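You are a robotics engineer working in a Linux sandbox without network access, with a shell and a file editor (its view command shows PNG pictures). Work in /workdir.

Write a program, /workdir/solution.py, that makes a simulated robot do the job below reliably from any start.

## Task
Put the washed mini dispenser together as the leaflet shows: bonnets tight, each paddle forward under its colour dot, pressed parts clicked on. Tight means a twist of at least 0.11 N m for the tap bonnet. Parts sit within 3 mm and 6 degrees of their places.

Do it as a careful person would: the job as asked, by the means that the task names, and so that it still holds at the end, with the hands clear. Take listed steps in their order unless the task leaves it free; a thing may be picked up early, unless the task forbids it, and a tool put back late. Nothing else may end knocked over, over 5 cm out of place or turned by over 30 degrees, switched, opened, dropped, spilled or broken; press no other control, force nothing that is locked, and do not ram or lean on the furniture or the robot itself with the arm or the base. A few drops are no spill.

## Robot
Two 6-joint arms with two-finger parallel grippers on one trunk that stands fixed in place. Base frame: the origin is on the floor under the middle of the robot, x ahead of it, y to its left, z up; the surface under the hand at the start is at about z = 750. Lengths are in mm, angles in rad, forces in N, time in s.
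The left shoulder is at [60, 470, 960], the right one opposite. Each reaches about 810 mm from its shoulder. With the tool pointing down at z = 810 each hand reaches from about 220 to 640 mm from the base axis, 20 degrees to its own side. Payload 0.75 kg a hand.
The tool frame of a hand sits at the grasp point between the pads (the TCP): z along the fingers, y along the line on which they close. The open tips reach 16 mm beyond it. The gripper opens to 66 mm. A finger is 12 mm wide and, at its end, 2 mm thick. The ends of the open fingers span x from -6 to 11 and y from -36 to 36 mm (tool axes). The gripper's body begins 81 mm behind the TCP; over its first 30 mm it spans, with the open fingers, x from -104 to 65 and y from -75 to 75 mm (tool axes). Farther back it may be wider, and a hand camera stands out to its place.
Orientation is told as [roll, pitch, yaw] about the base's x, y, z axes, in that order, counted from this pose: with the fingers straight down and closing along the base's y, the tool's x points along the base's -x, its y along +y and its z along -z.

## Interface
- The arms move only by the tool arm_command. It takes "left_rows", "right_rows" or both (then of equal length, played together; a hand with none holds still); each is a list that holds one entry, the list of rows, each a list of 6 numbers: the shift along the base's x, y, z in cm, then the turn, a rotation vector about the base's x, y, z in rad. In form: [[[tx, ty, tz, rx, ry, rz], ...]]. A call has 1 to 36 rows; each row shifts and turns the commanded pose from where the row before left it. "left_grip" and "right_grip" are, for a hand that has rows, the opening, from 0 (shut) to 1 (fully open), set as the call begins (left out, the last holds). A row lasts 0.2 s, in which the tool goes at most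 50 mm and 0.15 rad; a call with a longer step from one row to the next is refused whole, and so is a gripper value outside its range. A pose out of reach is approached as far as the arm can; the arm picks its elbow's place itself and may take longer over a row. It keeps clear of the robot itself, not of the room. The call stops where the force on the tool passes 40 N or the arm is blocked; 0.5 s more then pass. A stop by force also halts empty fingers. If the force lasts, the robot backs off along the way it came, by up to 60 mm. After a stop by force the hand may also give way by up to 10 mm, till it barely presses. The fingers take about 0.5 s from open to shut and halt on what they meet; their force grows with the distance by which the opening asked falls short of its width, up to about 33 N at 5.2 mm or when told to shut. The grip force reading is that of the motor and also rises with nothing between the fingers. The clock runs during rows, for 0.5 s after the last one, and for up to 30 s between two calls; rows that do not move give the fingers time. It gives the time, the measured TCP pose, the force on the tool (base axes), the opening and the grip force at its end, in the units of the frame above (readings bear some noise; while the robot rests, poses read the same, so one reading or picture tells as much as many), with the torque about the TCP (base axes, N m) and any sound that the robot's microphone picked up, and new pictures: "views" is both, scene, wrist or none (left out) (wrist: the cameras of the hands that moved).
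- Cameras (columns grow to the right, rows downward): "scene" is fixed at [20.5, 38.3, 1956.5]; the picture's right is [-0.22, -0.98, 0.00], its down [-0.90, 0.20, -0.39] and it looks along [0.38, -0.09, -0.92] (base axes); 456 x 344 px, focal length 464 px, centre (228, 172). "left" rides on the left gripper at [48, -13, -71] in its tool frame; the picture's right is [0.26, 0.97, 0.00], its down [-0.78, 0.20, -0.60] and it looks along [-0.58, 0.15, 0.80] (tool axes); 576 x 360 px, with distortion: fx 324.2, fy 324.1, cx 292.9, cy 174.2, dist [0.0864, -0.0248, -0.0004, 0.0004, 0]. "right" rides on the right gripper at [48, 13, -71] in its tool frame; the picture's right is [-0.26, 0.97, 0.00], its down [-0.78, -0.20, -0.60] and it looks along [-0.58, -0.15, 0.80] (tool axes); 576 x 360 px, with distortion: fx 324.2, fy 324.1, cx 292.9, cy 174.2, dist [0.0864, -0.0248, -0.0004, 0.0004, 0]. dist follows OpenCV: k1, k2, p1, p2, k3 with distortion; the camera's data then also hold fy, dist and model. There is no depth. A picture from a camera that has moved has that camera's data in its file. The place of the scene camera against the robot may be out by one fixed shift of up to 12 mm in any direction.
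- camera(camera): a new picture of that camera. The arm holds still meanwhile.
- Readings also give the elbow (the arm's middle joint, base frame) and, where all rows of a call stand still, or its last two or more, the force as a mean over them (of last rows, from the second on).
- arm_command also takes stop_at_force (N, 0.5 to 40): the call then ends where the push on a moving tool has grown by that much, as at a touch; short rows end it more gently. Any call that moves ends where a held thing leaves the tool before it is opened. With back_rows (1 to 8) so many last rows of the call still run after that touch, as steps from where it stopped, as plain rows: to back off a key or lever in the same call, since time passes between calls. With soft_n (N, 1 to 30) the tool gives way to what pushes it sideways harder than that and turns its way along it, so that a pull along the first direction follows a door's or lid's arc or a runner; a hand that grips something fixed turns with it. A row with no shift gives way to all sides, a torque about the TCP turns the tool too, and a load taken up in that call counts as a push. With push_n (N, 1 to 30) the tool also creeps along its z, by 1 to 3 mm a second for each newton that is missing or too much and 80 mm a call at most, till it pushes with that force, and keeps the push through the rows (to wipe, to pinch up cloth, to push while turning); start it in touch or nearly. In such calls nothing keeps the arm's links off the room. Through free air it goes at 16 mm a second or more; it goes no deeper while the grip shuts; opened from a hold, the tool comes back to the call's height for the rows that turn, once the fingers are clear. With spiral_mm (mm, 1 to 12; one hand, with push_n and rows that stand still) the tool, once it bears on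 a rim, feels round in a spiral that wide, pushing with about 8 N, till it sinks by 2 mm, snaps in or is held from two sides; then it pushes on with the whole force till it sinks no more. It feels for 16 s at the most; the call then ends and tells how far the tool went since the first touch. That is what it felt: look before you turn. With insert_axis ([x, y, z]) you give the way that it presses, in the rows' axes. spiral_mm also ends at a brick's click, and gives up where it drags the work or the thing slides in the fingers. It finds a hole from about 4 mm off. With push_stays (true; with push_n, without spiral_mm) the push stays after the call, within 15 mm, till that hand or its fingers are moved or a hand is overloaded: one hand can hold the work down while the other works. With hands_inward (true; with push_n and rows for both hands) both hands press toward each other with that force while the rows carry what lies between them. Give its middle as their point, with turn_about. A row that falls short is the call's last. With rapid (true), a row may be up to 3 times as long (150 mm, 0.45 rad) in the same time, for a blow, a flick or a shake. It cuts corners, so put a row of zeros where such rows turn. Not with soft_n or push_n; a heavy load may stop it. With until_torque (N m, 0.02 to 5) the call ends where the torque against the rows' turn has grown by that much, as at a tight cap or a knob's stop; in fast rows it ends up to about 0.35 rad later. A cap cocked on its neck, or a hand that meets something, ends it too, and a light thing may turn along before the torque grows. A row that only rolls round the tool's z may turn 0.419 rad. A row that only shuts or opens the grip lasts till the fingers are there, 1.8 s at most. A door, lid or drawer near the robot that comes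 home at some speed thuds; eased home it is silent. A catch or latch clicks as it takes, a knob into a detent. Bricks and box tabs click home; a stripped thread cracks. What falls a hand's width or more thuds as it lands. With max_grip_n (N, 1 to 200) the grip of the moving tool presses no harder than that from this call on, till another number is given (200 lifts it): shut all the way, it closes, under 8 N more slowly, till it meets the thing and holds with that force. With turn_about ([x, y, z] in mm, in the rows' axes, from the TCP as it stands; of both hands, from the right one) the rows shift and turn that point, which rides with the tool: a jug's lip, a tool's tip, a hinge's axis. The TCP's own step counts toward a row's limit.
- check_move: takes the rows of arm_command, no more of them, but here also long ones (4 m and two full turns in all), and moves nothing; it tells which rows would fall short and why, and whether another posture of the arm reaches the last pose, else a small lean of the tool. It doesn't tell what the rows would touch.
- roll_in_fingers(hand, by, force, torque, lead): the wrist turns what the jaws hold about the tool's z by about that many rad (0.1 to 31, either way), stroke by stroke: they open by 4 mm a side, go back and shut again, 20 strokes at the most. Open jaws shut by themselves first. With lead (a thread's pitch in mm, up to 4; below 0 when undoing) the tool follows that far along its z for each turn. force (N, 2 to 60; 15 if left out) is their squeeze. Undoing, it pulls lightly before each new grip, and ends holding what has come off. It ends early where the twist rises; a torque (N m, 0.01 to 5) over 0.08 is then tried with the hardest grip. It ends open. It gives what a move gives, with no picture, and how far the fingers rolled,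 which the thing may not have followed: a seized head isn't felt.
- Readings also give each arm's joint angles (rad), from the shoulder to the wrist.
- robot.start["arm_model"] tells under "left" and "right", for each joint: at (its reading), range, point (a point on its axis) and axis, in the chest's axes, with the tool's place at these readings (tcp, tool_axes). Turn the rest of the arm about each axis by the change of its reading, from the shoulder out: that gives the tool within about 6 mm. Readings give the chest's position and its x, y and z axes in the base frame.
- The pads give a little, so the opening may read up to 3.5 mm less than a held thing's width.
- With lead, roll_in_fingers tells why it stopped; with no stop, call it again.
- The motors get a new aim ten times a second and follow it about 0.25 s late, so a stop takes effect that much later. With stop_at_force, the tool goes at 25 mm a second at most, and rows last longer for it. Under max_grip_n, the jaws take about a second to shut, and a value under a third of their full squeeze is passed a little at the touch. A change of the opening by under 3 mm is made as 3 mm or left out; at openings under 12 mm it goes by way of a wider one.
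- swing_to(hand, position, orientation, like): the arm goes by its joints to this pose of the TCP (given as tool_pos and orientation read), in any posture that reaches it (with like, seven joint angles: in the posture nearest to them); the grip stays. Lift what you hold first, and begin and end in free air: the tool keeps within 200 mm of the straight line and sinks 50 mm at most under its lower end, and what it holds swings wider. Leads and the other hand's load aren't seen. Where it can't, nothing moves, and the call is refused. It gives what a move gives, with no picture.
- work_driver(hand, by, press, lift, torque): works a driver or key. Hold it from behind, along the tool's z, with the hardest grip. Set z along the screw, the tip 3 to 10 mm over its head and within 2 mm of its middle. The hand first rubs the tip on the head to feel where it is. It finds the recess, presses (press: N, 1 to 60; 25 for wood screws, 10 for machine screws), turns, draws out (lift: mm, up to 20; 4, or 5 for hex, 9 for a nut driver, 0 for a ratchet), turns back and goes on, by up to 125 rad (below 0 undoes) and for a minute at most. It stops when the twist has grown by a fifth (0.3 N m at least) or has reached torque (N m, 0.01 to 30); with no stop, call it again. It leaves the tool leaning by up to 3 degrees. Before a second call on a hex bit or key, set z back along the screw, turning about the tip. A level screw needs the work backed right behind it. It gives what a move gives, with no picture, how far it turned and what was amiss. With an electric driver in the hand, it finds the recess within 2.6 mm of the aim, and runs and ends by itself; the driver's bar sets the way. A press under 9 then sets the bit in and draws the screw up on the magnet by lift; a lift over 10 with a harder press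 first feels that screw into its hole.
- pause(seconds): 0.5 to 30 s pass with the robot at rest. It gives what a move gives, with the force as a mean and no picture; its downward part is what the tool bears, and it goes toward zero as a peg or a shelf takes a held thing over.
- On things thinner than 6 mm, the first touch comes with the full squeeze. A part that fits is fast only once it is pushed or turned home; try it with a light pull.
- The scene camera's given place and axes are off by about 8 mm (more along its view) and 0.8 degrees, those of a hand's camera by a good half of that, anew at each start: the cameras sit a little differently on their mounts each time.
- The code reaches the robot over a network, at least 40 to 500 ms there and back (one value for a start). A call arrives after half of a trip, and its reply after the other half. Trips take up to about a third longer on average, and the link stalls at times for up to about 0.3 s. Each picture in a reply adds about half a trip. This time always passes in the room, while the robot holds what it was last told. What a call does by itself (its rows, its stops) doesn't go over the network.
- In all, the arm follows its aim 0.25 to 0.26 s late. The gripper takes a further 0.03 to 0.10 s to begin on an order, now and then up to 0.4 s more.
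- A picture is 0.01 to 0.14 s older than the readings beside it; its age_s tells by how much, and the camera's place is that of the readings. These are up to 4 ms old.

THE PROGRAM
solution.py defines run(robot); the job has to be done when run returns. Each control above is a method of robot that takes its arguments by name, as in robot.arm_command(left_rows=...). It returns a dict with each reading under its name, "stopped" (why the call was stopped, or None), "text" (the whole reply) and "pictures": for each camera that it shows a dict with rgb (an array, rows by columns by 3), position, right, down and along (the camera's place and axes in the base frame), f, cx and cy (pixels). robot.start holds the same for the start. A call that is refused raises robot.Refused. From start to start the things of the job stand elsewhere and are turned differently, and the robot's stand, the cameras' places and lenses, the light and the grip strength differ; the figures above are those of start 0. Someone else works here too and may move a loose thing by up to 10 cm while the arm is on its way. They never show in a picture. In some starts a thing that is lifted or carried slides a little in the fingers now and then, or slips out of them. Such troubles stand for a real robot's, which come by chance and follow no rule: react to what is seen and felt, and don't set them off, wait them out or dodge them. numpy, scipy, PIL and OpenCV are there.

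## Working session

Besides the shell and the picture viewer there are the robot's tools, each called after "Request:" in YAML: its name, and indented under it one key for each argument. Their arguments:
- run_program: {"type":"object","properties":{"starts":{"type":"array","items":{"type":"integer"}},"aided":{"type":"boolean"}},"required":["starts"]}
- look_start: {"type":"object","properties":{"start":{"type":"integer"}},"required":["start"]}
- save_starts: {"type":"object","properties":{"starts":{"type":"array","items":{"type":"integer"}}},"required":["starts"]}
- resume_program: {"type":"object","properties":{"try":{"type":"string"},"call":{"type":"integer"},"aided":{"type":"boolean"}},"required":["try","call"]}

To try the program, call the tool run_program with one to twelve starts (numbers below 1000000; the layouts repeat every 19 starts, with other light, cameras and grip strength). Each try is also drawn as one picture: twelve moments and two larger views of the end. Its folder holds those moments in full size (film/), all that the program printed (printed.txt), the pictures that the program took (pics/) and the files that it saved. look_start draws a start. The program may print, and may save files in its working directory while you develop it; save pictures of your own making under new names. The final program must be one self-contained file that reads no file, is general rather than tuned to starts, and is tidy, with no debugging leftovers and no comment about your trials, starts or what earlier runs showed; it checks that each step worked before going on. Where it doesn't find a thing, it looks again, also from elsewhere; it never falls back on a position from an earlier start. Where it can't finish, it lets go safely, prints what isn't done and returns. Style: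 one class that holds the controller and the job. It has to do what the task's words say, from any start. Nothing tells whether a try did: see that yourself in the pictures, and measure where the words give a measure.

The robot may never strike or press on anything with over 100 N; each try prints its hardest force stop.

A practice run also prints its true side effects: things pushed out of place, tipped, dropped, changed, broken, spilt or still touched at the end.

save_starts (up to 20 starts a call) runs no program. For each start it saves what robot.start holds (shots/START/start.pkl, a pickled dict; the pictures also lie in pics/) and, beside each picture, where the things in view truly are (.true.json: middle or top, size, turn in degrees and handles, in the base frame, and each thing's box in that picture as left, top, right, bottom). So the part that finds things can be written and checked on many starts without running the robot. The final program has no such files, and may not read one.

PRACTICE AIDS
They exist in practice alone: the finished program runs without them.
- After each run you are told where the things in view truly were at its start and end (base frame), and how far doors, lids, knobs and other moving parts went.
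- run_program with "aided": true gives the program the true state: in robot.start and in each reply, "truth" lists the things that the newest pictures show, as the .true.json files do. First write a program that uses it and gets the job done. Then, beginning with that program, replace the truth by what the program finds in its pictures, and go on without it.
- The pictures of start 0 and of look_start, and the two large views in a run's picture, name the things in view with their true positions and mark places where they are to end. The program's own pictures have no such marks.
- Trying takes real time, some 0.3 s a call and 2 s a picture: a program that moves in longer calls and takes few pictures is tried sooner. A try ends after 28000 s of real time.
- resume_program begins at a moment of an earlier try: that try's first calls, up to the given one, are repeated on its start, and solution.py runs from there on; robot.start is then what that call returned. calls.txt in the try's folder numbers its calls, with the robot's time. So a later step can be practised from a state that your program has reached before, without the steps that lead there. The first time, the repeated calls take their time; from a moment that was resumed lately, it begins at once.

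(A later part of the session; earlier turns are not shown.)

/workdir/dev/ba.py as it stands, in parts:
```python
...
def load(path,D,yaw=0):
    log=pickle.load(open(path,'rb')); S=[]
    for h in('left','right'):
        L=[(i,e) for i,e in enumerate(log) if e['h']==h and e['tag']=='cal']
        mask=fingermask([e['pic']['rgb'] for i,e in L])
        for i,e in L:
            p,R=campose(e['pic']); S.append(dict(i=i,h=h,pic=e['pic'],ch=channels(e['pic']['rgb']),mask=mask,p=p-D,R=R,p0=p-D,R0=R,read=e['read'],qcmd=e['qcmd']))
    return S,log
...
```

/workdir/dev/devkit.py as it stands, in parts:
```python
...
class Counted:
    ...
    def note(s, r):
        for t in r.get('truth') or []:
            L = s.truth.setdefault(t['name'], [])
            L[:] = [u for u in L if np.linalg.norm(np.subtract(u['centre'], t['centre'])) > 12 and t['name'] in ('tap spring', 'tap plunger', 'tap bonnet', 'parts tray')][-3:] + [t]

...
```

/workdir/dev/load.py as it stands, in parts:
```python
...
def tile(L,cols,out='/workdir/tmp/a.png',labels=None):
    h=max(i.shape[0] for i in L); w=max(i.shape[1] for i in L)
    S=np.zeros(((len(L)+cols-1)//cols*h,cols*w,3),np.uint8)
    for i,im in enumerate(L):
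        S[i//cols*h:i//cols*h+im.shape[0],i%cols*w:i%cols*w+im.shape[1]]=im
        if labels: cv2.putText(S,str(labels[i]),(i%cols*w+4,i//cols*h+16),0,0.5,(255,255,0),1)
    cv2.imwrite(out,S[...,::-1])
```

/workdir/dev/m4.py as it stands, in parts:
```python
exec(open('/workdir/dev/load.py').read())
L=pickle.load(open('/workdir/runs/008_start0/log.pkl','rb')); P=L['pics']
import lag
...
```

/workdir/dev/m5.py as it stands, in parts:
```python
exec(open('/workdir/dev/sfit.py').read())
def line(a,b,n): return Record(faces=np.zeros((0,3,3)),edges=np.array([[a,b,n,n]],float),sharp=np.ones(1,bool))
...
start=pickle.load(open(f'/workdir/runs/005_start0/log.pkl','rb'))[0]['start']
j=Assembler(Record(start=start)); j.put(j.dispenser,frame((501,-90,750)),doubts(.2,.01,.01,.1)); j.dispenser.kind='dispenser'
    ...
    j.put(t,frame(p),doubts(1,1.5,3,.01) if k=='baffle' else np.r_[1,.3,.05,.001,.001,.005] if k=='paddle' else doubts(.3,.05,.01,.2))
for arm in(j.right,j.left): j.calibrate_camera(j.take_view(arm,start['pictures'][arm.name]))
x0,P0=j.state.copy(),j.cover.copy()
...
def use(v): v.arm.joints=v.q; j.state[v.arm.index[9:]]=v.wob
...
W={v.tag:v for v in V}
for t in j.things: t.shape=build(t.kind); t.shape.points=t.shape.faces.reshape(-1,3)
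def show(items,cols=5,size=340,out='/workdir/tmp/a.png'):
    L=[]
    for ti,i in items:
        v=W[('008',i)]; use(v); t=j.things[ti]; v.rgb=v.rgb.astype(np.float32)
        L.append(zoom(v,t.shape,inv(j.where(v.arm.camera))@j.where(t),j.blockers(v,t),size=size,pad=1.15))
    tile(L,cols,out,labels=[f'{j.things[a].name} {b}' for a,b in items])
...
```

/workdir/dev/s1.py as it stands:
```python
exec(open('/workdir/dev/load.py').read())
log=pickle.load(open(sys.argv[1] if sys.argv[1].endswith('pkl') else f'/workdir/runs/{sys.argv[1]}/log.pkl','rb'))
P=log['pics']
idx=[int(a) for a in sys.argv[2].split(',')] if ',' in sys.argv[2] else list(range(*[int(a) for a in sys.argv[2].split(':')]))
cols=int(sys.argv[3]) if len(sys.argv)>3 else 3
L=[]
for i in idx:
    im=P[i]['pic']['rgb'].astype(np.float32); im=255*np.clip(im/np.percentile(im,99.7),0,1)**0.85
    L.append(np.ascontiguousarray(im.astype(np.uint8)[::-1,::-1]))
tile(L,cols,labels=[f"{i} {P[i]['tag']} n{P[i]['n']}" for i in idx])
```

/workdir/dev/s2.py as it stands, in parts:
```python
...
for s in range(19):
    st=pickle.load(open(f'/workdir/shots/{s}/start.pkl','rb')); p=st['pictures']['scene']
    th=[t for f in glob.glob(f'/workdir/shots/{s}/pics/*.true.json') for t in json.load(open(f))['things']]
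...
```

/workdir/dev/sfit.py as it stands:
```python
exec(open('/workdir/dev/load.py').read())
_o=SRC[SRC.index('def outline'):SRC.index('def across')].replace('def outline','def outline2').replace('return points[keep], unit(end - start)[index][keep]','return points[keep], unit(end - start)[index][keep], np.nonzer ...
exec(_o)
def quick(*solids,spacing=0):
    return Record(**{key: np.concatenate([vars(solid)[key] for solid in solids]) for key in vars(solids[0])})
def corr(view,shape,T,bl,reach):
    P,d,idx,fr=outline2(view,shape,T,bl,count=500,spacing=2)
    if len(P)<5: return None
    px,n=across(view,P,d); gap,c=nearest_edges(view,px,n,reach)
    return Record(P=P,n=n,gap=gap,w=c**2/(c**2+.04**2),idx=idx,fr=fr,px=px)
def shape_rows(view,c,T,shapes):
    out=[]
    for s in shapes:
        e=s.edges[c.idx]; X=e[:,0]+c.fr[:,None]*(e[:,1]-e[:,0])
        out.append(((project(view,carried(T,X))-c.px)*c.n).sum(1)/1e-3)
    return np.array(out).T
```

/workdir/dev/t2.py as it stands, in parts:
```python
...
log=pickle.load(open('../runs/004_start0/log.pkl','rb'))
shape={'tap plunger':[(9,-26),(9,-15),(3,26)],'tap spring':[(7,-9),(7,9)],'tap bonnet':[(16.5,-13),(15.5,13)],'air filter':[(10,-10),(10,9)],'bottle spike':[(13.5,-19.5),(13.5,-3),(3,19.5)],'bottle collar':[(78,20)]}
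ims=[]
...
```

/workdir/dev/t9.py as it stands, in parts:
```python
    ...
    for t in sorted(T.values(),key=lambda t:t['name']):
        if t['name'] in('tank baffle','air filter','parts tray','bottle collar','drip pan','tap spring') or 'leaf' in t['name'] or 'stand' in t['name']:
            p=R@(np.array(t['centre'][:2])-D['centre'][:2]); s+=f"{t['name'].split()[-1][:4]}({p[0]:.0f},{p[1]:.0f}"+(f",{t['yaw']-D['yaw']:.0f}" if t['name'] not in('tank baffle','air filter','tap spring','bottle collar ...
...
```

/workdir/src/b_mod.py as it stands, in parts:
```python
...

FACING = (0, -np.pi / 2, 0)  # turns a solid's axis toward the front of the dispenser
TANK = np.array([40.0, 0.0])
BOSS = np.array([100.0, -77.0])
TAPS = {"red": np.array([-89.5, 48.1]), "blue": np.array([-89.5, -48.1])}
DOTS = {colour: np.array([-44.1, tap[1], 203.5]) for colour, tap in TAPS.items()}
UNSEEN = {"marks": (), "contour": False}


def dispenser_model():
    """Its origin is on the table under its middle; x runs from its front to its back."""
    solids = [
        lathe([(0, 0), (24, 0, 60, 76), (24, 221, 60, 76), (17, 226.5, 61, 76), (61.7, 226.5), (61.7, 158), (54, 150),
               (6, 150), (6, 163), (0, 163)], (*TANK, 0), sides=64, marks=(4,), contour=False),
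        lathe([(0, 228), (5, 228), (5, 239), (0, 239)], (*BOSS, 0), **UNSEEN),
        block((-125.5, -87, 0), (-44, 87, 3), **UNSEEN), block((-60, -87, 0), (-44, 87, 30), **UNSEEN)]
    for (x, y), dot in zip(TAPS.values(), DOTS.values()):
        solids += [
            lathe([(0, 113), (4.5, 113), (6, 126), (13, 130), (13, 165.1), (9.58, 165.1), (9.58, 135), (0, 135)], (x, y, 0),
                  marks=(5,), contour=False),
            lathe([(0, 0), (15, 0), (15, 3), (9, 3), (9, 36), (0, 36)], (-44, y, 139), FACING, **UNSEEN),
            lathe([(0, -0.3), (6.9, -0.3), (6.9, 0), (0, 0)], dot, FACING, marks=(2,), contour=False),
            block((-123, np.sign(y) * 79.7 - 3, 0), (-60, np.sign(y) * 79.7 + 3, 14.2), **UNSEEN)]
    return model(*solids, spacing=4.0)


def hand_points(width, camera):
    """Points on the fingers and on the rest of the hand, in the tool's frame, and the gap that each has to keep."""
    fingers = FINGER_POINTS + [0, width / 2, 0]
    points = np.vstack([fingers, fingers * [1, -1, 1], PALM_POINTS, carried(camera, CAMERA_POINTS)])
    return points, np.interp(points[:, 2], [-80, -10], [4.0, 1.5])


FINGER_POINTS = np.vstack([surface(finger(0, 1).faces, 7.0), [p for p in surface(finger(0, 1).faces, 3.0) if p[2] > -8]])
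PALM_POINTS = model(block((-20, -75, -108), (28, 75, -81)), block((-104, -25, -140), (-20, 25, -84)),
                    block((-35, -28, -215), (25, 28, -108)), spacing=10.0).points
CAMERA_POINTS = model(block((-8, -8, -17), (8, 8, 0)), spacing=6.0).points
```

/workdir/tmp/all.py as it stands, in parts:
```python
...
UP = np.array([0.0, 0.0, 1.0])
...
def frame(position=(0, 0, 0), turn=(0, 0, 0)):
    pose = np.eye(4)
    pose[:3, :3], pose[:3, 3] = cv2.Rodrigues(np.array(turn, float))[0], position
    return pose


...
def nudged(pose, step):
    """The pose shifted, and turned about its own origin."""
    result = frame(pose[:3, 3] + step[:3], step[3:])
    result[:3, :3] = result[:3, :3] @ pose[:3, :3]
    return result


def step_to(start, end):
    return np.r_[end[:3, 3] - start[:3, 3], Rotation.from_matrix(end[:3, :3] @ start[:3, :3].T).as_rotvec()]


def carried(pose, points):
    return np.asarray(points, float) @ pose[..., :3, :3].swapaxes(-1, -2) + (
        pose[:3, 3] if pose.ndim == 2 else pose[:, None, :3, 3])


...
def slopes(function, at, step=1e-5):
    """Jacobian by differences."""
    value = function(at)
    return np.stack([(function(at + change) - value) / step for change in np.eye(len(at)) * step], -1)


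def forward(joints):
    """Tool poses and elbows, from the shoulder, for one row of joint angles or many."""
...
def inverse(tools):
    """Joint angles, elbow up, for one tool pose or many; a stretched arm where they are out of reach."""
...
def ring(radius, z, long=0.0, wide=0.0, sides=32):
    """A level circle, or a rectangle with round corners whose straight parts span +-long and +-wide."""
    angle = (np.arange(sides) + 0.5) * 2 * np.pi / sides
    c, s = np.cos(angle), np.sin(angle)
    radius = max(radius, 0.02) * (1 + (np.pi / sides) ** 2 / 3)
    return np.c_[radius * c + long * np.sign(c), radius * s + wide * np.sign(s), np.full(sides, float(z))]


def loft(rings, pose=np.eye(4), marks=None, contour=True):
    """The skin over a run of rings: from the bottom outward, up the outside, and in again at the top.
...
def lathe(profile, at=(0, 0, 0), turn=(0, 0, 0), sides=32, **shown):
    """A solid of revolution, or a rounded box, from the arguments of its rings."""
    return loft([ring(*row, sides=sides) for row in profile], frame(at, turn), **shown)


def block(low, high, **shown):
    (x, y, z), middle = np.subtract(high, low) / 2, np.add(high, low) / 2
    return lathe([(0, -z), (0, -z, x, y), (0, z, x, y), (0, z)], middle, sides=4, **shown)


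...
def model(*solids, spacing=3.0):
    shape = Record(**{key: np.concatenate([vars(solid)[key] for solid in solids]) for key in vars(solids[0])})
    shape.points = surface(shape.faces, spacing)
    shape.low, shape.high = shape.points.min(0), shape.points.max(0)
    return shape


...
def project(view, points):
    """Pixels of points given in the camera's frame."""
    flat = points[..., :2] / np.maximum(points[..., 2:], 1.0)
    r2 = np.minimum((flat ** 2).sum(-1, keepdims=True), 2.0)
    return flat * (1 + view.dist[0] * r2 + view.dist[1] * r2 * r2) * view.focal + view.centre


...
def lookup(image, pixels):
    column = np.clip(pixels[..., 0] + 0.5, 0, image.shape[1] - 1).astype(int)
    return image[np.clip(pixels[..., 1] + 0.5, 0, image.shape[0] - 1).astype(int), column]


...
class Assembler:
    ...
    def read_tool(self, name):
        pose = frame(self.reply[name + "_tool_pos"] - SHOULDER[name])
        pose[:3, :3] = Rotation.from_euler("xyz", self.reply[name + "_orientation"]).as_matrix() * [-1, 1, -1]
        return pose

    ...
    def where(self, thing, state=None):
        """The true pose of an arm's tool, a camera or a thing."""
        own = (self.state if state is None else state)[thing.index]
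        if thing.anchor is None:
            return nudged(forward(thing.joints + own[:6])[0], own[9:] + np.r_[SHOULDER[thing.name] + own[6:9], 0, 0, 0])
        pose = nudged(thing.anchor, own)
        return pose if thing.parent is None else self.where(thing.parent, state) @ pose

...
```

View /workdir/tmp/c.png

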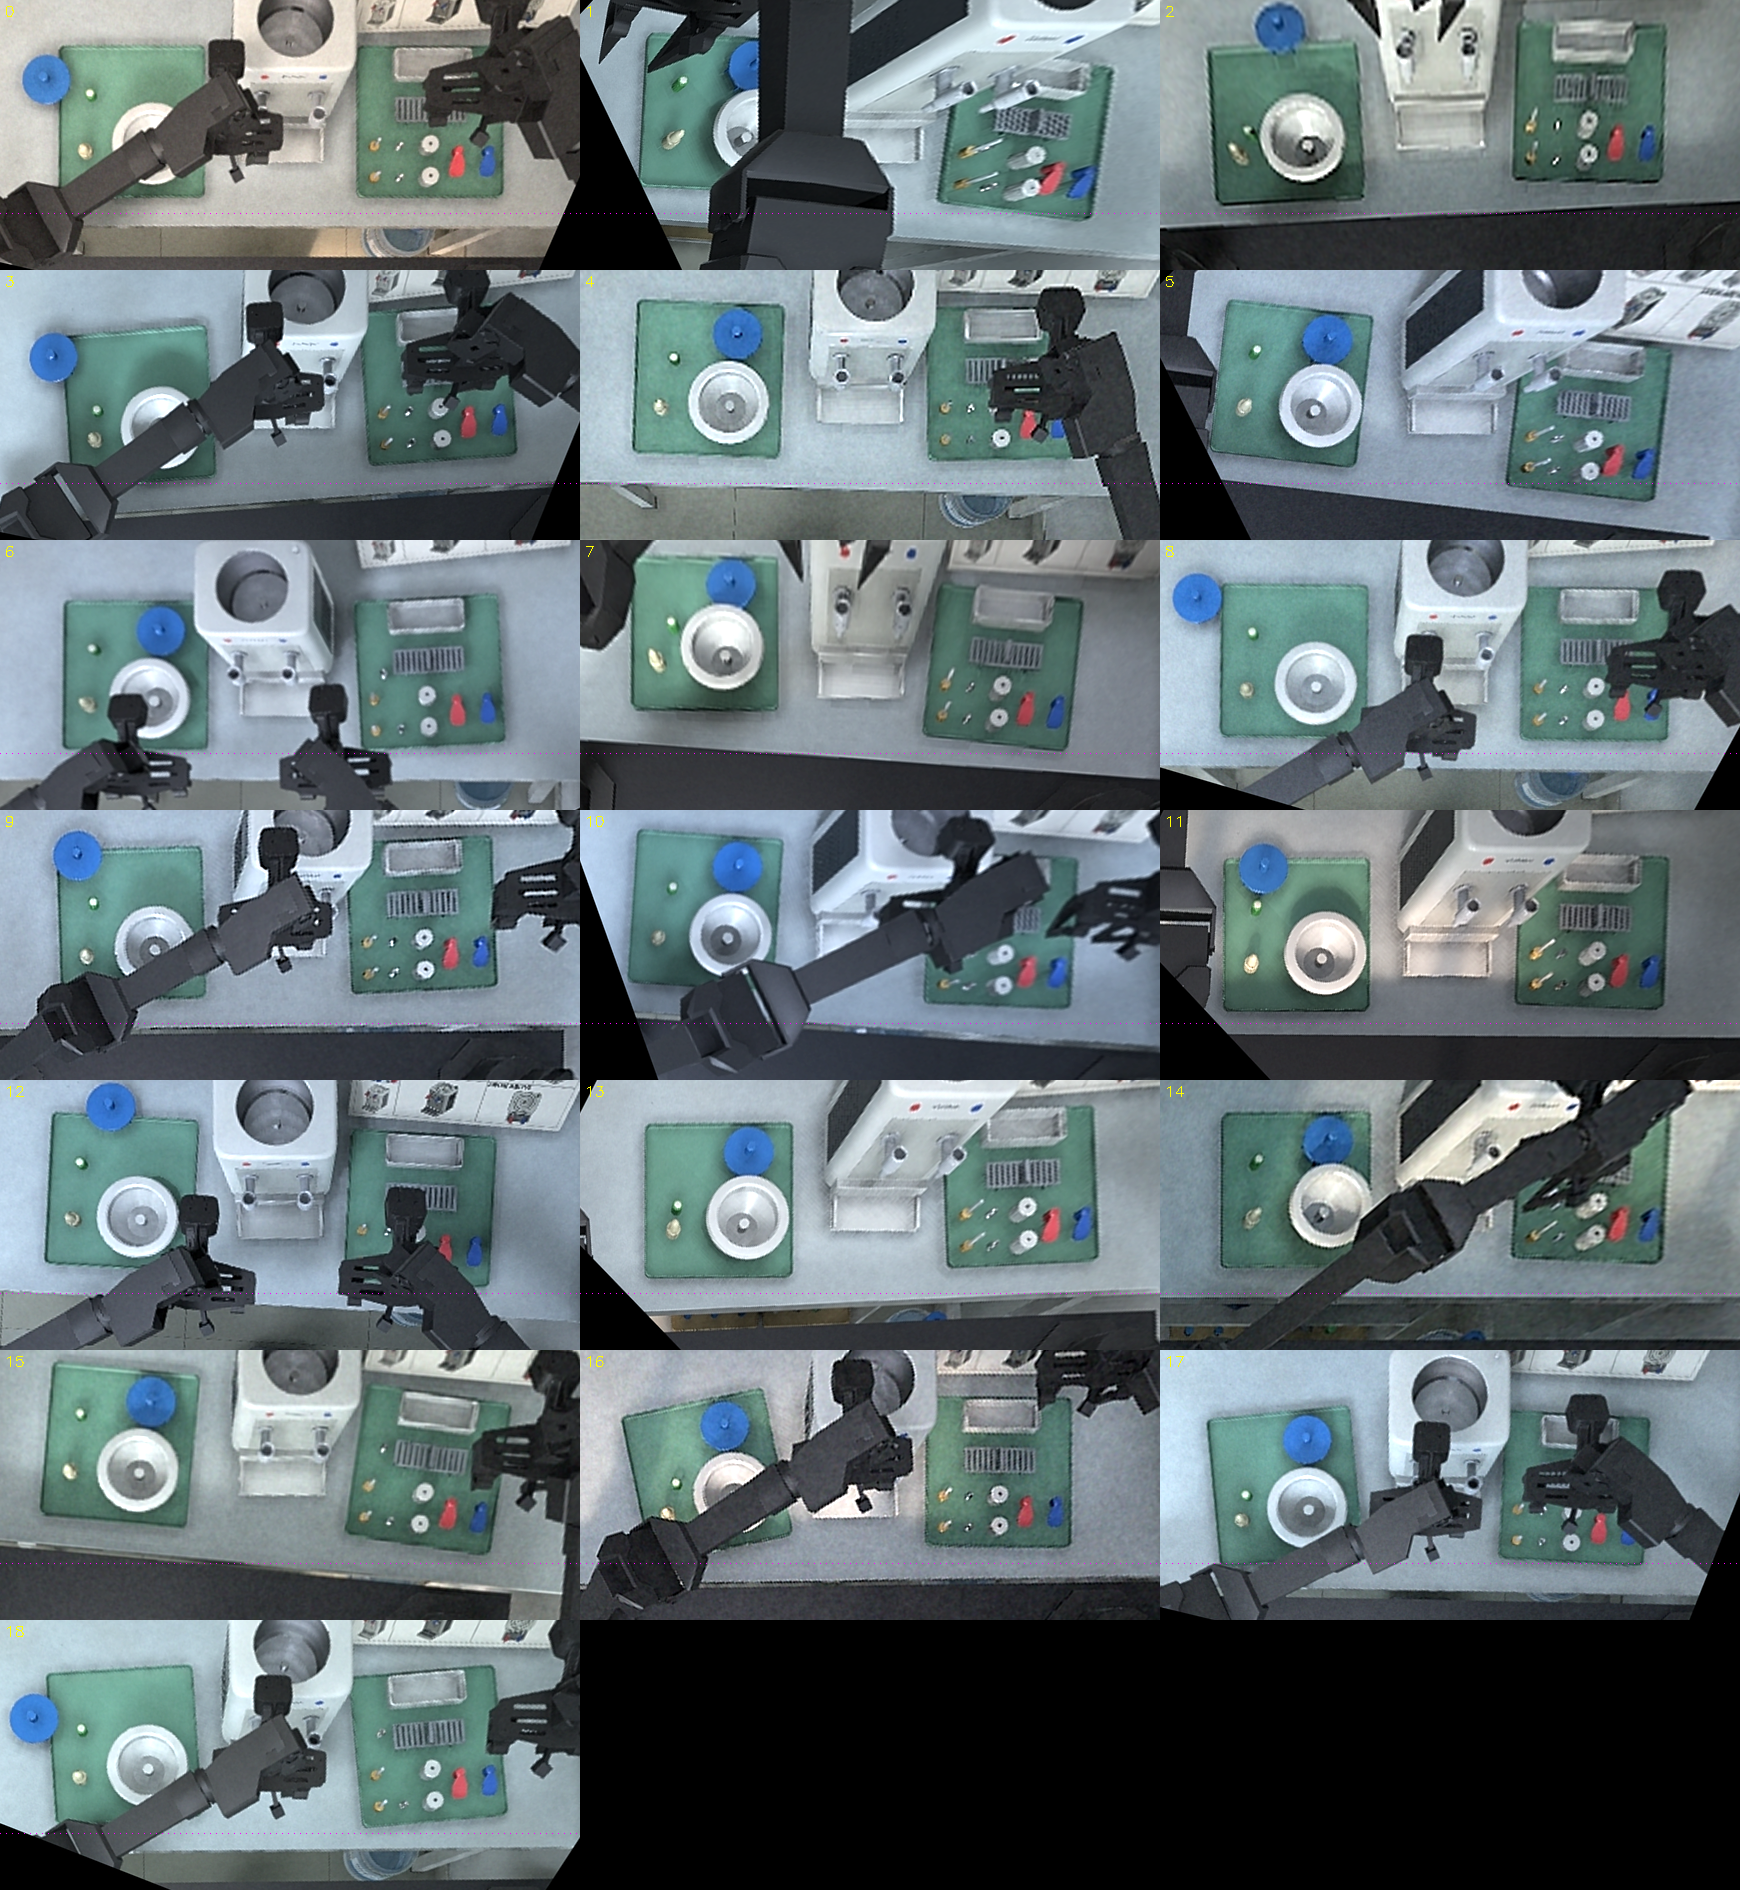

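```bash
cd /workdir
python3 - <<'E'
s=open('src/b_mod.py').read()
a=s.index('FACING =');b=s.index('def hand_points')
new='''FACING = (0, -np.pi / 2, 0)  # turns a solid's axis toward the front of the dispenser
TANK = np.array([39.5, 0.0, 229.0])
PEG = np.array([39.5, 0.0, 164.5])
BOSS = np.array([99.0, -75.7, 238.8])
TAPS = {"red": np.array([-90.8, 48.15, 167.9]), "blue": np.array([-90.8, -48.15, 167.9])}
DOTS = {colour: np.array([-45.0, tap[1], 206.2]) for colour, tap in TAPS.items()}
UNSEEN = {"marks": (), "contour": False}


def line(start, end, normal):
    """A lone edge that shows from one side."""
    return Record(faces=np.zeros((0, 3, 3)), edges=np.array([[start, end, normal, normal]], float), sharp=np.ones(1, bool))


def dispenser_model():
    """Its origin is on the table under its middle; x runs from its front to its back."""
    solids = [
        lathe([(0, 0), (24, 0, 60, 76), (24, 223, 60, 76), (17, 229, 61, 76), (61.8, 229), (61.8, 160), (54, 152),
               (6.2, 152), (6.2, PEG[2]), (0, PEG[2])], TANK * [1, 1, 0], sides=64, marks=(4,), contour=False),
        lathe([(0, -9), (4.4, -9), (4.4, 0), (0, 0)], BOSS, **UNSEEN),
        block((-125.5, -83, 0), (-44, 83, 5), **UNSEEN), block((-60, -86, 0), (-44, 86, 30), **UNSEEN)]
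    for tap, dot in zip(TAPS.values(), DOTS.values()):
        side = np.sign(tap[1])
        solids += [
            lathe([(0, -52), (4.5, -52), (6, -39), (13.1, -35), (13.1, 0), (9.6, 0), (9.6, -30), (0, -30)], tap,
                  marks=(5,), contour=False),
            lathe([(0, 0), (15, 0), (15, 3), (9, 3), (9, 36), (0, 36)], (-44, tap[1], 142), FACING, **UNSEEN),
            lathe([(0, -0.3), (6.95, -0.3), (6.95, 0), (0, 0)], dot, FACING, marks=(2,), contour=False),
            block((-123, side * 79.7 - 3, 0), (-60, side * 79.7 + 3, 16), **UNSEEN)]
    return model(*solids, spacing=4.0)


def paddle_model():
    """The hub stands on the origin and the blade slopes down along -x."""
    half = np.array([(-8.5, 6.75), (-25.1, 13.4), (-42.3, 13.2), (-46.2, 10.5), (-48, 6.3)])
    rim = np.r_[half, half[::-1] * [1, -1]]
    top = np.c_[rim, 20.5 + 0.308 * rim[:, 0]]
    low = top - 2.5 * UP
    blade = loft(np.array([np.tile(low.mean(0), (10, 1)), low, top, np.tile(top.mean(0), (10, 1))]), marks=())
    return model(lathe([(0, 0.2), (8.9, 0.2), (8.9, 17.7), (6.7, 19.9), (0, 19.9)], marks=()), blade, spacing=2.0)


def kind(shape, tint, probes, hold, width, turns=0, floor=0.0):
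    """A kind of part.

    tint is its colour, as the logs of red and blue over green; probes are points where that shows. hold is the
    point that the fingertips pinch, and width how thick the part is there. turns tells how many times it looks the
    same in a full turn (0 for round ones), and floor how high it lies over a tray.
    """
    return Record(shape=shape, tint=np.array(tint), probes=np.array(probes, float), hold=np.array(hold, float),
                  width=width, turns=turns, floor=floor)


def upright(*heights):
    return [(0, 0, z) for z in heights]


KINDS = {
    "baffle": kind(
        model(lathe([(0, 14), (47.6, 14), (47.6, 16.4), (9, 16.4), (9, 30.6), (8, 31.6), (0, 31.6)], sides=48, marks=(3, 5)),
              lathe([(0, 0), (43, 0), (43, 14), (0, 14)], **UNSEEN)),
        (-0.9, 0.45), ring(36, 16, sides=8), (0, 0, 25.5), 18.0),
    "collar": kind(
        model(lathe([(0, 0.5), (32.5, 0.5), (58, 30), (58, 39.6), (77.8, 39.6), (77.8, 41.9), (74.6, 47.1), (59.8, 47.9),
                     (56.2, 44.3), (55.3, 31), (30.9, 4.2), (9.8, 4.2), (9.8, 21.2), (0, 21.2)], sides=48, marks=(7, 9, 10, 12))),
        (0, 0), np.r_[ring(67, 47, sides=8), upright(21)], (0, 0, 14), 19.6),
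    "spike": kind(
        model(lathe([(0, 0.5), (13.5, 0.5), (13.5, 15.9), (12.2, 16.9), (8.55, 16.9), (8.55, 27), (7.45, 33), (4.8, 37.5),
                     (2.5, 39), (0, 39)], marks=(2,)), spacing=2.0),
        (0.04, -0.2), upright(8, 15, 22, 30), (0, 0, 23), 17.1),
    "filter": kind(
        model(lathe([(0, 0.2), (10, 0.2), (10, 18.5), (8.5, 19.6), (6.55, 19.9), (0, 19.9)], marks=(4,)), spacing=2.0),
        (-0.7, -0.7), upright(0, 2, 4), (0, 0, 14), 20.0),
    "pan": kind(
        model(lathe([(0, 1), (6, 1, 21.4, 67.6), (7.5, 3, 21.4, 67.6), (7.5, 23.6, 21.4, 67.6), (4.75, 23.6, 21.4, 67.6),
                     (4.75, 4, 21.4, 67.6), (0, 4)], sides=16, marks=(4,)),
              *[line((-23, side * 65.5, 18.5), (23, side * 65.5, 18.5), (0, -side, 0.1)) for side in (1, -1)]),
        (0, 0), ring(0, 15, 14, 58, sides=4).tolist() + upright(15), (27.5, 0, 15), 2.8, turns=2),
    "grille": kind(
        model(block((-24.3, -70.2, 0.5), (24.3, 70.2, 3.8), marks=()), block((-20.4, -3.7, 3.8), (20.4, 3.7, 13.5), marks=(2,))),
        (-0.03, 0.1), ring(0, 3, 22, 50, sides=4).tolist() + upright(10), (0, 0, 9.5), 7.4, turns=2, floor=8.0),
    "plunger": kind(
        model(lathe([(0, 1), (8.1, 1), (8.9, 2), (8.9, 13.5), (8.1, 14.3), (3, 14.3), (3, 51.3), (2.3, 52), (0, 52)], marks=(5,)),
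              spacing=2.0),
        (0.25, -0.7), upright(2, 4, 6), (0, 0, 42), 6.0),
    "spring": kind(
        model(lathe([(4.8, 1), (4.8, 0), (6.2, 0), (6.2, 17), (4.8, 17), (4.8, 1)], marks=()), spacing=2.0),
        (-0.05, 0), upright(6, 9, 12, 15), (0, 0, 13), 13.0),
    "bonnet": kind(
        model(lathe([(0, 0.4), (16.5, 0.4), (16.5, 24.7), (15.3, 26), (3.8, 26), (3.8, 10), (0, 10)], marks=(2, 4)), spacing=2.0),
        (0, 0), np.r_[ring(10, 26, sides=4), upright(5)], (0, 0, 17), 33.0),
    "red paddle": kind(paddle_model(), (0.9, 0.05), [(0, 0, 15), (-20, 0, 13), (-40, 7, 7), (-40, -7, 7)], (0, 0, 13.5), 17.8, 1),
    "blue paddle": kind(paddle_model(), (-0.6, 0.7), [(0, 0, 15), (-20, 0, 13), (-40, 7, 7), (-40, -7, 7)], (0, 0, 13.5), 17.8, 1),
}


'''
open('src/b_mod.py','w').write(s[:a]+new+s[b:])
E
cat > dev/c1.py <<'E'
exec(open('/workdir/dev/load.py').read())
import json
NAME={'tank baffle':'baffle','bottle collar':'collar','bottle spike':'spike','air filter':'filter','drip pan':'pan','drip grille':'grille','tap plunger':'plunger','tap spring':'spring','tap bonnet':'bonnet','red paddle':'red paddle','blue paddle':'blue paddle'}
def chroma(rgb):
    t=np.log(rgb+10); return t[...,[0,2]]-t[...,1:2]
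def white(rgb):
    c=chroma(rgb)[::3,::3].reshape(-1,2); b=rgb[::3,::3,1].ravel(); m=(norm(c,axis=1)<.35)&(b>np.median(b))&(rgb[::3,::3].max(2).ravel()<250)
    return np.median(c[m],0),np.median(b[m]),m.mean()
for s in range(19):
    st=pickle.load(open(f'/workdir/shots/{s}/start.pkl','rb'))
    print(s,*[white(st['pictures'][h]['rgb'].astype(np.float32)) for h in('left','right')])
P=pickle.load(open('/workdir/runs/008_start0/log.pkl','rb'))['pics']
TR=dict(plunger=(343,-273,754),spring=(343,-323,754),bonnet=(343,-379,754),collar=(400,160,754),spike=(395,295,754),filter=(505,285,754),pan=(563,-385,754),grille=(477,-385,762),baffle=(534,372,753))
TR['red paddle']=(395,-437,754);TR['blue paddle']=(395,-497,754)
print([white(p['pic']['rgb'].astype(np.float32))[0] for p in P[::3]])
sys.argv=['','0']
exec(open('/workdir/dev/m5.py').read().split('def show')[0].replace("exec(open('/workdir/dev/sfit.py').read())","exec(open('/workdir/dev/sfit.py').read()); K0=KINDS"))
for k,p in TR.items():
    out=[]
    for v in V:
        if v.tag[0]!='008': continue
        use(v); T=inv(j.where(v.arm.camera))@frame(p)
        if norm(T[:3,3])>300 or T[2,3]<50: continue
        u=project(v,carried(T,K0[k].probes))
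        if lookup(v.free,u).all(): out.append(np.c_[lookup(chroma(v.smooth),u),lookup(v.smooth,u)[:,1]])
    o=np.vstack(out); print(k,len(out),np.percentile(o,[10,50,90],axis=0).T.tolist().__repr__() and np.percentile(o,[10,50,90],axis=0).T.round(2).tolist())
v=W[('008',19)]; print('tray',chroma(v.smooth)[100,280],v.smooth[100,280])
E
python3 dev/c1.py
```

```text
0 (array([-0.02,  0.01], dtype=float32), np.float32(126.0), np.float64(0.49583333333333335)) (array([-0.04,  0.  ], dtype=float32), np.float32(109.0), np.float64(0.4934895833333333))
1 (array([-0.11,  0.05], dtype=float32), np.float32(143.0), np.float64(0.46393229166666666)) (array([-0.09,  0.03], dtype=float32), np.float32(160.0), np.float64(0.49288194444444444))
2 (array([-0.04, -0.01], dtype=float32), np.float32(144.0), np.float64(0.47256944444444443)) (array([ 0.08, -0.06], dtype=float32), np.float32(120.0), np.float64(0.4989149305555556))
3 (array([-0.07,  0.05], dtype=float32), np.float32(123.0), np.float64(0.4793836805555556)) (array([-0.08,  0.04], dtype=float32), np.float32(95.0), np.float64(0.4592013888888889))
4 (array([-0.05,  0.  ], dtype=float32), np.float32(121.0), np.float64(0.47638888888888886)) (array([-0.1 ,  0.03], dtype=float32), np.float32(114.0), np.float64(0.48420138888888886))
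5 (array([-0.1,  0.1], dtype=float32), np.float32(119.0), np.float64(0.46987847222222223)) (array([-0.09,  0.05], dtype=float32), np.float32(117.0), np.float64(0.4920572916666667))
6 (array([-0.09,  0.09], dtype=float32), np.float32(122.0), np.float64(0.4814236111111111)) (array([-0.08,  0.07], dtype=float32), np.float32(117.0), np.float64(0.4838107638888889))
7 (array([-0.04,  0.02], dtype=float32), np.float32(109.0), np.float64(0.4818576388888889)) (array([-0.01, -0.02], dtype=float32), np.float32(93.0), np.float64(0.49249131944444446))
8 (array([-0.08,  0.03], dtype=float32), np.float32(143.0), np.float64(0.47847222222222224)) (array([-0.04,  0.  ], dtype=float32), np.float32(121.0), np.float64(0.48346354166666666))
9 (array([-0.07,  0.04], dtype=float32), np.float32(119.0), np.float64(0.4791666666666667)) (array([-0.09,  0.07], dtype=float32), np.float32(99.0), np.float64(0.4894965277777778))
10 (array([-0.08,  0.09], dtype=float32), np.float32(139.0), np.float64(0.47430555555555554)) (array([-0.06,  0.07], dtype=float32), np.float32(116.0), np.float64(0.48802083333333335))
11 (array([-0.02,  0.01], dtype=float32), np.float32(130.0), np.float64(0.48346354166666666)) (array([-0.03,  0.01], dtype=float32), np.float32(94.0), np.float64(0.48585069444444445))
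12 (array([-0.09,  0.09], dtype=float32), np.float32(122.0), np.float64(0.47769097222222223)) (array([-0.11,  0.09], dtype=float32), np.float32(111.0), np.float64(0.46176215277777777))
13 (array([-0.08,  0.04], dtype=float32), np.float32(121.0), np.float64(0.4602864583333333)) (array([-0.02,  0.  ], dtype=float32), np.float32(127.0), np.float64(0.4970486111111111))
14 (array([-0.14,  0.03], dtype=float32), np.float32(116.0), np.float64(0.46467013888888886)) (array([-0.01, -0.05], dtype=float32), np.float32(136.0), np.float64(0.49618055555555557))
15 (array([-0.08,  0.02], dtype=float32), np.float32(103.0), np.float64(0.46380208333333334)) (array([-0.03, -0.04], dtype=float32), np.float32(106.0), np.float64(0.49461805555555555))
16 (array([-0.03,  0.01], dtype=float32), np.float32(110.0), np.float64(0.4908420138888889)) (array([ 0.  , -0.02], dtype=float32), np.float32(113.0), np.float64(0.49809027777777776))
17 (array([-0.05,  0.03], dtype=float32), np.float32(120.0), np.float64(0.4891493055555556)) (array([-0.08,  0.03], dtype=float32), np.float32(100.0), np.float64(0.46762152777777777))
18 (array([-0.08,  0.03], dtype=float32), np.float32(116.0), np.float64(0.474609375)) (array([-0.03,  0.  ], dtype=float32), np.float32(113.0), np.float64(0.49388020833333335))
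[array([-0.04,  0.  ], dtype=float32), array([-0.04,  0.01], dtype=float32), array([-0.04,  0.01], dtype=float32), array([-0.03,  0.  ], dtype=float32), array([-0.02,  0.  ], dtype=float32), array([-0.05,  0.01], dtype=float32), array([-0.06,  0.  ], dtype=float32), array([-0.06,  0.  ], dtype=float32), array([-0.28, -0.1 ], dtype=float32), array([-0.05, -0.01], dtype=float32), array([-0.04, -0.03], dtype=float32), array([-0.04, -0.03], dtype=float32), array([-0.01,  0.  ], dtype=float32), array([-0.02,  0.  ], dtype=float32), array([-0.02,  0.01], dtype=float32), array([-0.26, -0.1 ], dtype=float32), array([-0.03,  0.01], dtype=float32)]
plunger 6 [[0.04, 0.07, 0.13], [-0.48, -0.42, -0.32], [32.76, 44.71, 83.18]]
spring 6 [[-0.19, -0.11, -0.06], [-0.03, -0.02, 0.01], [18.41, 49.52, 77.18]]
bonnet 6 [[-0.06, -0.03, -0.02], [-0.0, 0.0, 0.01], [77.78, 119.01, 126.53]]
collar 2 [[0.0, 0.01, 0.01], [-0.01, 0.0, 0.0], [126.95, 144.93, 154.81]]
spike 5 [[-0.0, 0.02, 0.03], [-0.17, -0.15, -0.13], [88.09, 121.39, 149.85]]
filter 5 [[-0.61, -0.55, -0.03], [-0.5, -0.46, -0.05], [62.09, 73.28, 125.21]]
pan 4 [[-0.04, -0.03, -0.02], [-0.02, -0.0, 0.01], [30.54, 55.34, 99.82]]
grille 4 [[-0.07, -0.06, -0.05], [0.04, 0.05, 0.06], [57.76, 71.43, 78.75]]
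baffle 3 [[-0.56, -0.53, -0.5], [0.41, 0.42, 0.43], [66.1, 79.43, 84.38]]
red paddle 6 [[0.53, 0.77, 0.83], [0.06, 0.09, 0.1], [37.29, 48.13, 74.68]]
blue paddle 4 [[-0.46, -0.38, -0.26], [0.44, 0.52, 0.56], [42.68, 48.74, 62.07]]
tray [-0.3  -0.12] [45.44 64.83 56.53]
```

```bash
cd /workdir; cat dev/lag.py; cat > dev/k4.py <<'E'
exec(open('/workdir/dev/load.py').read())
rows=[]
for r in sys.argv[1:]:
  log=pickle.load(open(f'/workdir/runs/{r}/log.pkl','rb')); j=Assembler(Record(start=log['start'])); cmd=j.read_tool('right')
  for c in log['calls']:
    j.reply=c['reply']
    if 'right_rows' not in c['kw']: continue
    for w in c['kw']['right_rows'][0]: cmd=nudged(cmd,np.array(w)*[10,10,10,1,1,1])
    if c['reply']['stopped'] or 'push_n' in c['kw']: break
    q=inverse(j.read_tool('right')); o=forward(q)[0]; J=slopes(lambda x:step_to(o,forward(x)[0]),q)*np.array([1e-3]*3+[1]*3)[:,None]
    tau=J.T@np.r_[c['reply']['right_contact_force'],c['reply']['right_torque']]
    rows.append(np.r_[c['n'],(inverse(cmd)-q)*1e3,-tau])
R=np.array(rows)
for k in range(6):
    a,b=R[:,1+k],R[:,7+k]; K=a@b/(a@a); print(k+1,'K',round(K*1e3),'res',np.std(b-K*a).round(2),'range',a.min().round(),a.max().round(),b.min().round(1),b.max().round(1))
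print(R[-22:])
E
python3 dev/k4.py 008_start0 009_start0
```

```text
exec(open('/workdir/dev/load.py').read())
def rd(r,h):
    T=frame(np.array(r[h+'_tool_pos'])-SHOULDER[h]); T[:3,:3]=Rotation.from_euler('xyz',r[h+'_orientation']).as_matrix()*[-1,1,-1]; return T
def track(L,h):
    C=rd(L['start'],h); out=[]
    for c in L['calls']:
        if c['name']=='camera': continue
        for row in c['kw'].get(h+'_rows',[[]])[0]: C=nudged(C,np.array(row)*[10,10,10,1,1,1])
        if c['reply']['stopped'] and 'measured' in c['reply']['stopped']: C=rd(c['reply'],h)
        if h+'_rows' in c['kw'] or c['name']!='arm_command': out.append((c['n'],inverse(C),inverse(rd(c['reply'],h)),c))
    return out
if __name__=='__main__':
    L=pickle.load(open(sys.argv[1],'rb')); T=track(L,sys.argv[2]); np.set_printoptions(formatter={'float':'{:6.1f}'.format})
    for a,b in zip(T,T[1:]):
        if int(sys.argv[3])<=b[0]<=int(sys.argv[4]): print(b[0],'dc',np.clip((b[1]-a[1])*1e3,-99,99),'dq',np.clip((b[2]-a[2])*1e3,-99,99),'lag',(b[1]-b[2])*1e3,np.array(b[3]['reply'][sys.argv[2]+'_contact_force']))
1 K 27 res 0.47 range -12.0 32.0 -2.2 1.3
2 K 38 res 1.89 range -41.0 81.0 -3.5 16.3
3 K 39 res 2.47 range -49.0 11.0 -5.2 4.9
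4 K -1 res 0.16 range -21.0 52.0 -0.5 0.4
5 K -23 res 1.83 range -45.0 25.0 -4.0 4.3
6 K 1 res 0.04 range -30.0 28.0 -0.1 0.4
[[ 45.     4.95   2.79  -9.31 -19.82   2.07  13.03   0.52   2.07   2.13   0.01   1.11  -0.01]
 [ 46.     4.07 -36.41 -11.95  -7.56   3.52   6.65  -0.35  -0.76   0.84  -0.16   1.34   0.02]
 [ 47.    -0.98 -41.15  -3.65  -8.88  -5.23   4.46  -0.42  -3.51  -2.74   0.    -1.01   0.  ]
 [ 48.     5.47 -41.06  -0.89 -17.84  -4.15  11.     0.26   1.53   4.43  -0.15   3.92  -0.05]
 [ 49.     6.01 -37.56  -6.78 -12.86   2.63   7.38   0.92   1.46   4.59   0.09   3.85  -0.04]
 [ 50.     3.59   9.64 -30.15  -5.82  11.04   2.62  -0.29  -2.48  -4.51   0.06  -3.58   0.05]
 [ 51.    -0.08  17.84 -12.11  -1.49   1.19   6.5    0.24   0.83   0.16   0.1   -0.19   0.03]
 [ 52.    -1.63  14.38 -24.22   5.39   0.39  -2.7    0.13  -0.18  -2.57  -0.04  -1.48   0.01]
 [ 53.    -2.31  16.45 -17.31  -3.39  13.45   7.37   0.08   1.68   1.78   0.05   0.48  -0.02]
 [ 54.    -4.06  16.02 -31.76  -0.48  19.19   0.67  -0.15   0.05  -2.25  -0.16  -1.11  -0.05]
 [ 55.    -3.68  16.02 -29.59  -3.06  15.34   2.73  -0.5   -0.28  -2.43  -0.15  -1.16   0.02]
 [ 56.    -4.4   14.1  -16.08   1.72   9.63   0.53  -0.05   1.19   0.87  -0.03   0.32  -0.04]
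 [ 57.     1.79  13.68 -23.11   1.86   5.55  -0.1    0.45  -0.54  -2.84   0.03  -1.35   0.01]
 [ 58.     1.23  13.39 -14.02  -4.21   6.92   6.76  -0.1    1.54   1.99   0.03   0.63  -0.01]
 [ 59.    -2.81  13.86 -25.76  -4.67  13.42   6.06  -0.38  -0.46  -2.8   -0.16  -1.29   0.02]
 [ 60.     2.73  12.04  -9.    -5.54   3.52   3.64   0.13   1.79   1.84   0.04   0.53  -0.05]
 [ 61.    -0.48  13.24 -26.55  -5.43   7.7    4.     0.24  -0.8   -2.47  -0.05  -1.25  -0.02]
 [ 62.    -4.28  15.75 -10.66  -5.22   2.81   7.29  -0.15   1.43   1.54   0.08   0.4    0.05]
 [ 63.     1.55 -20.13 -26.66  -0.58   9.55  -1.85   0.2   -2.57  -1.49   0.    -0.14   0.02]
 [ 64.     1.76 -19.08 -22.33   1.91  13.36  -0.22   0.34  -0.85   1.4    0.07   0.79  -0.04]
 [ 65.    -6.97  33.43 -25.49 -10.57  15.39  15.61  -1.92   6.74  -1.49  -0.23  -1.16   0.22]
 [ 66.   -11.9   81.29  -9.43  -7.41  16.61  27.97  -2.18  16.34   4.35  -0.     1.14   0.36]]
```

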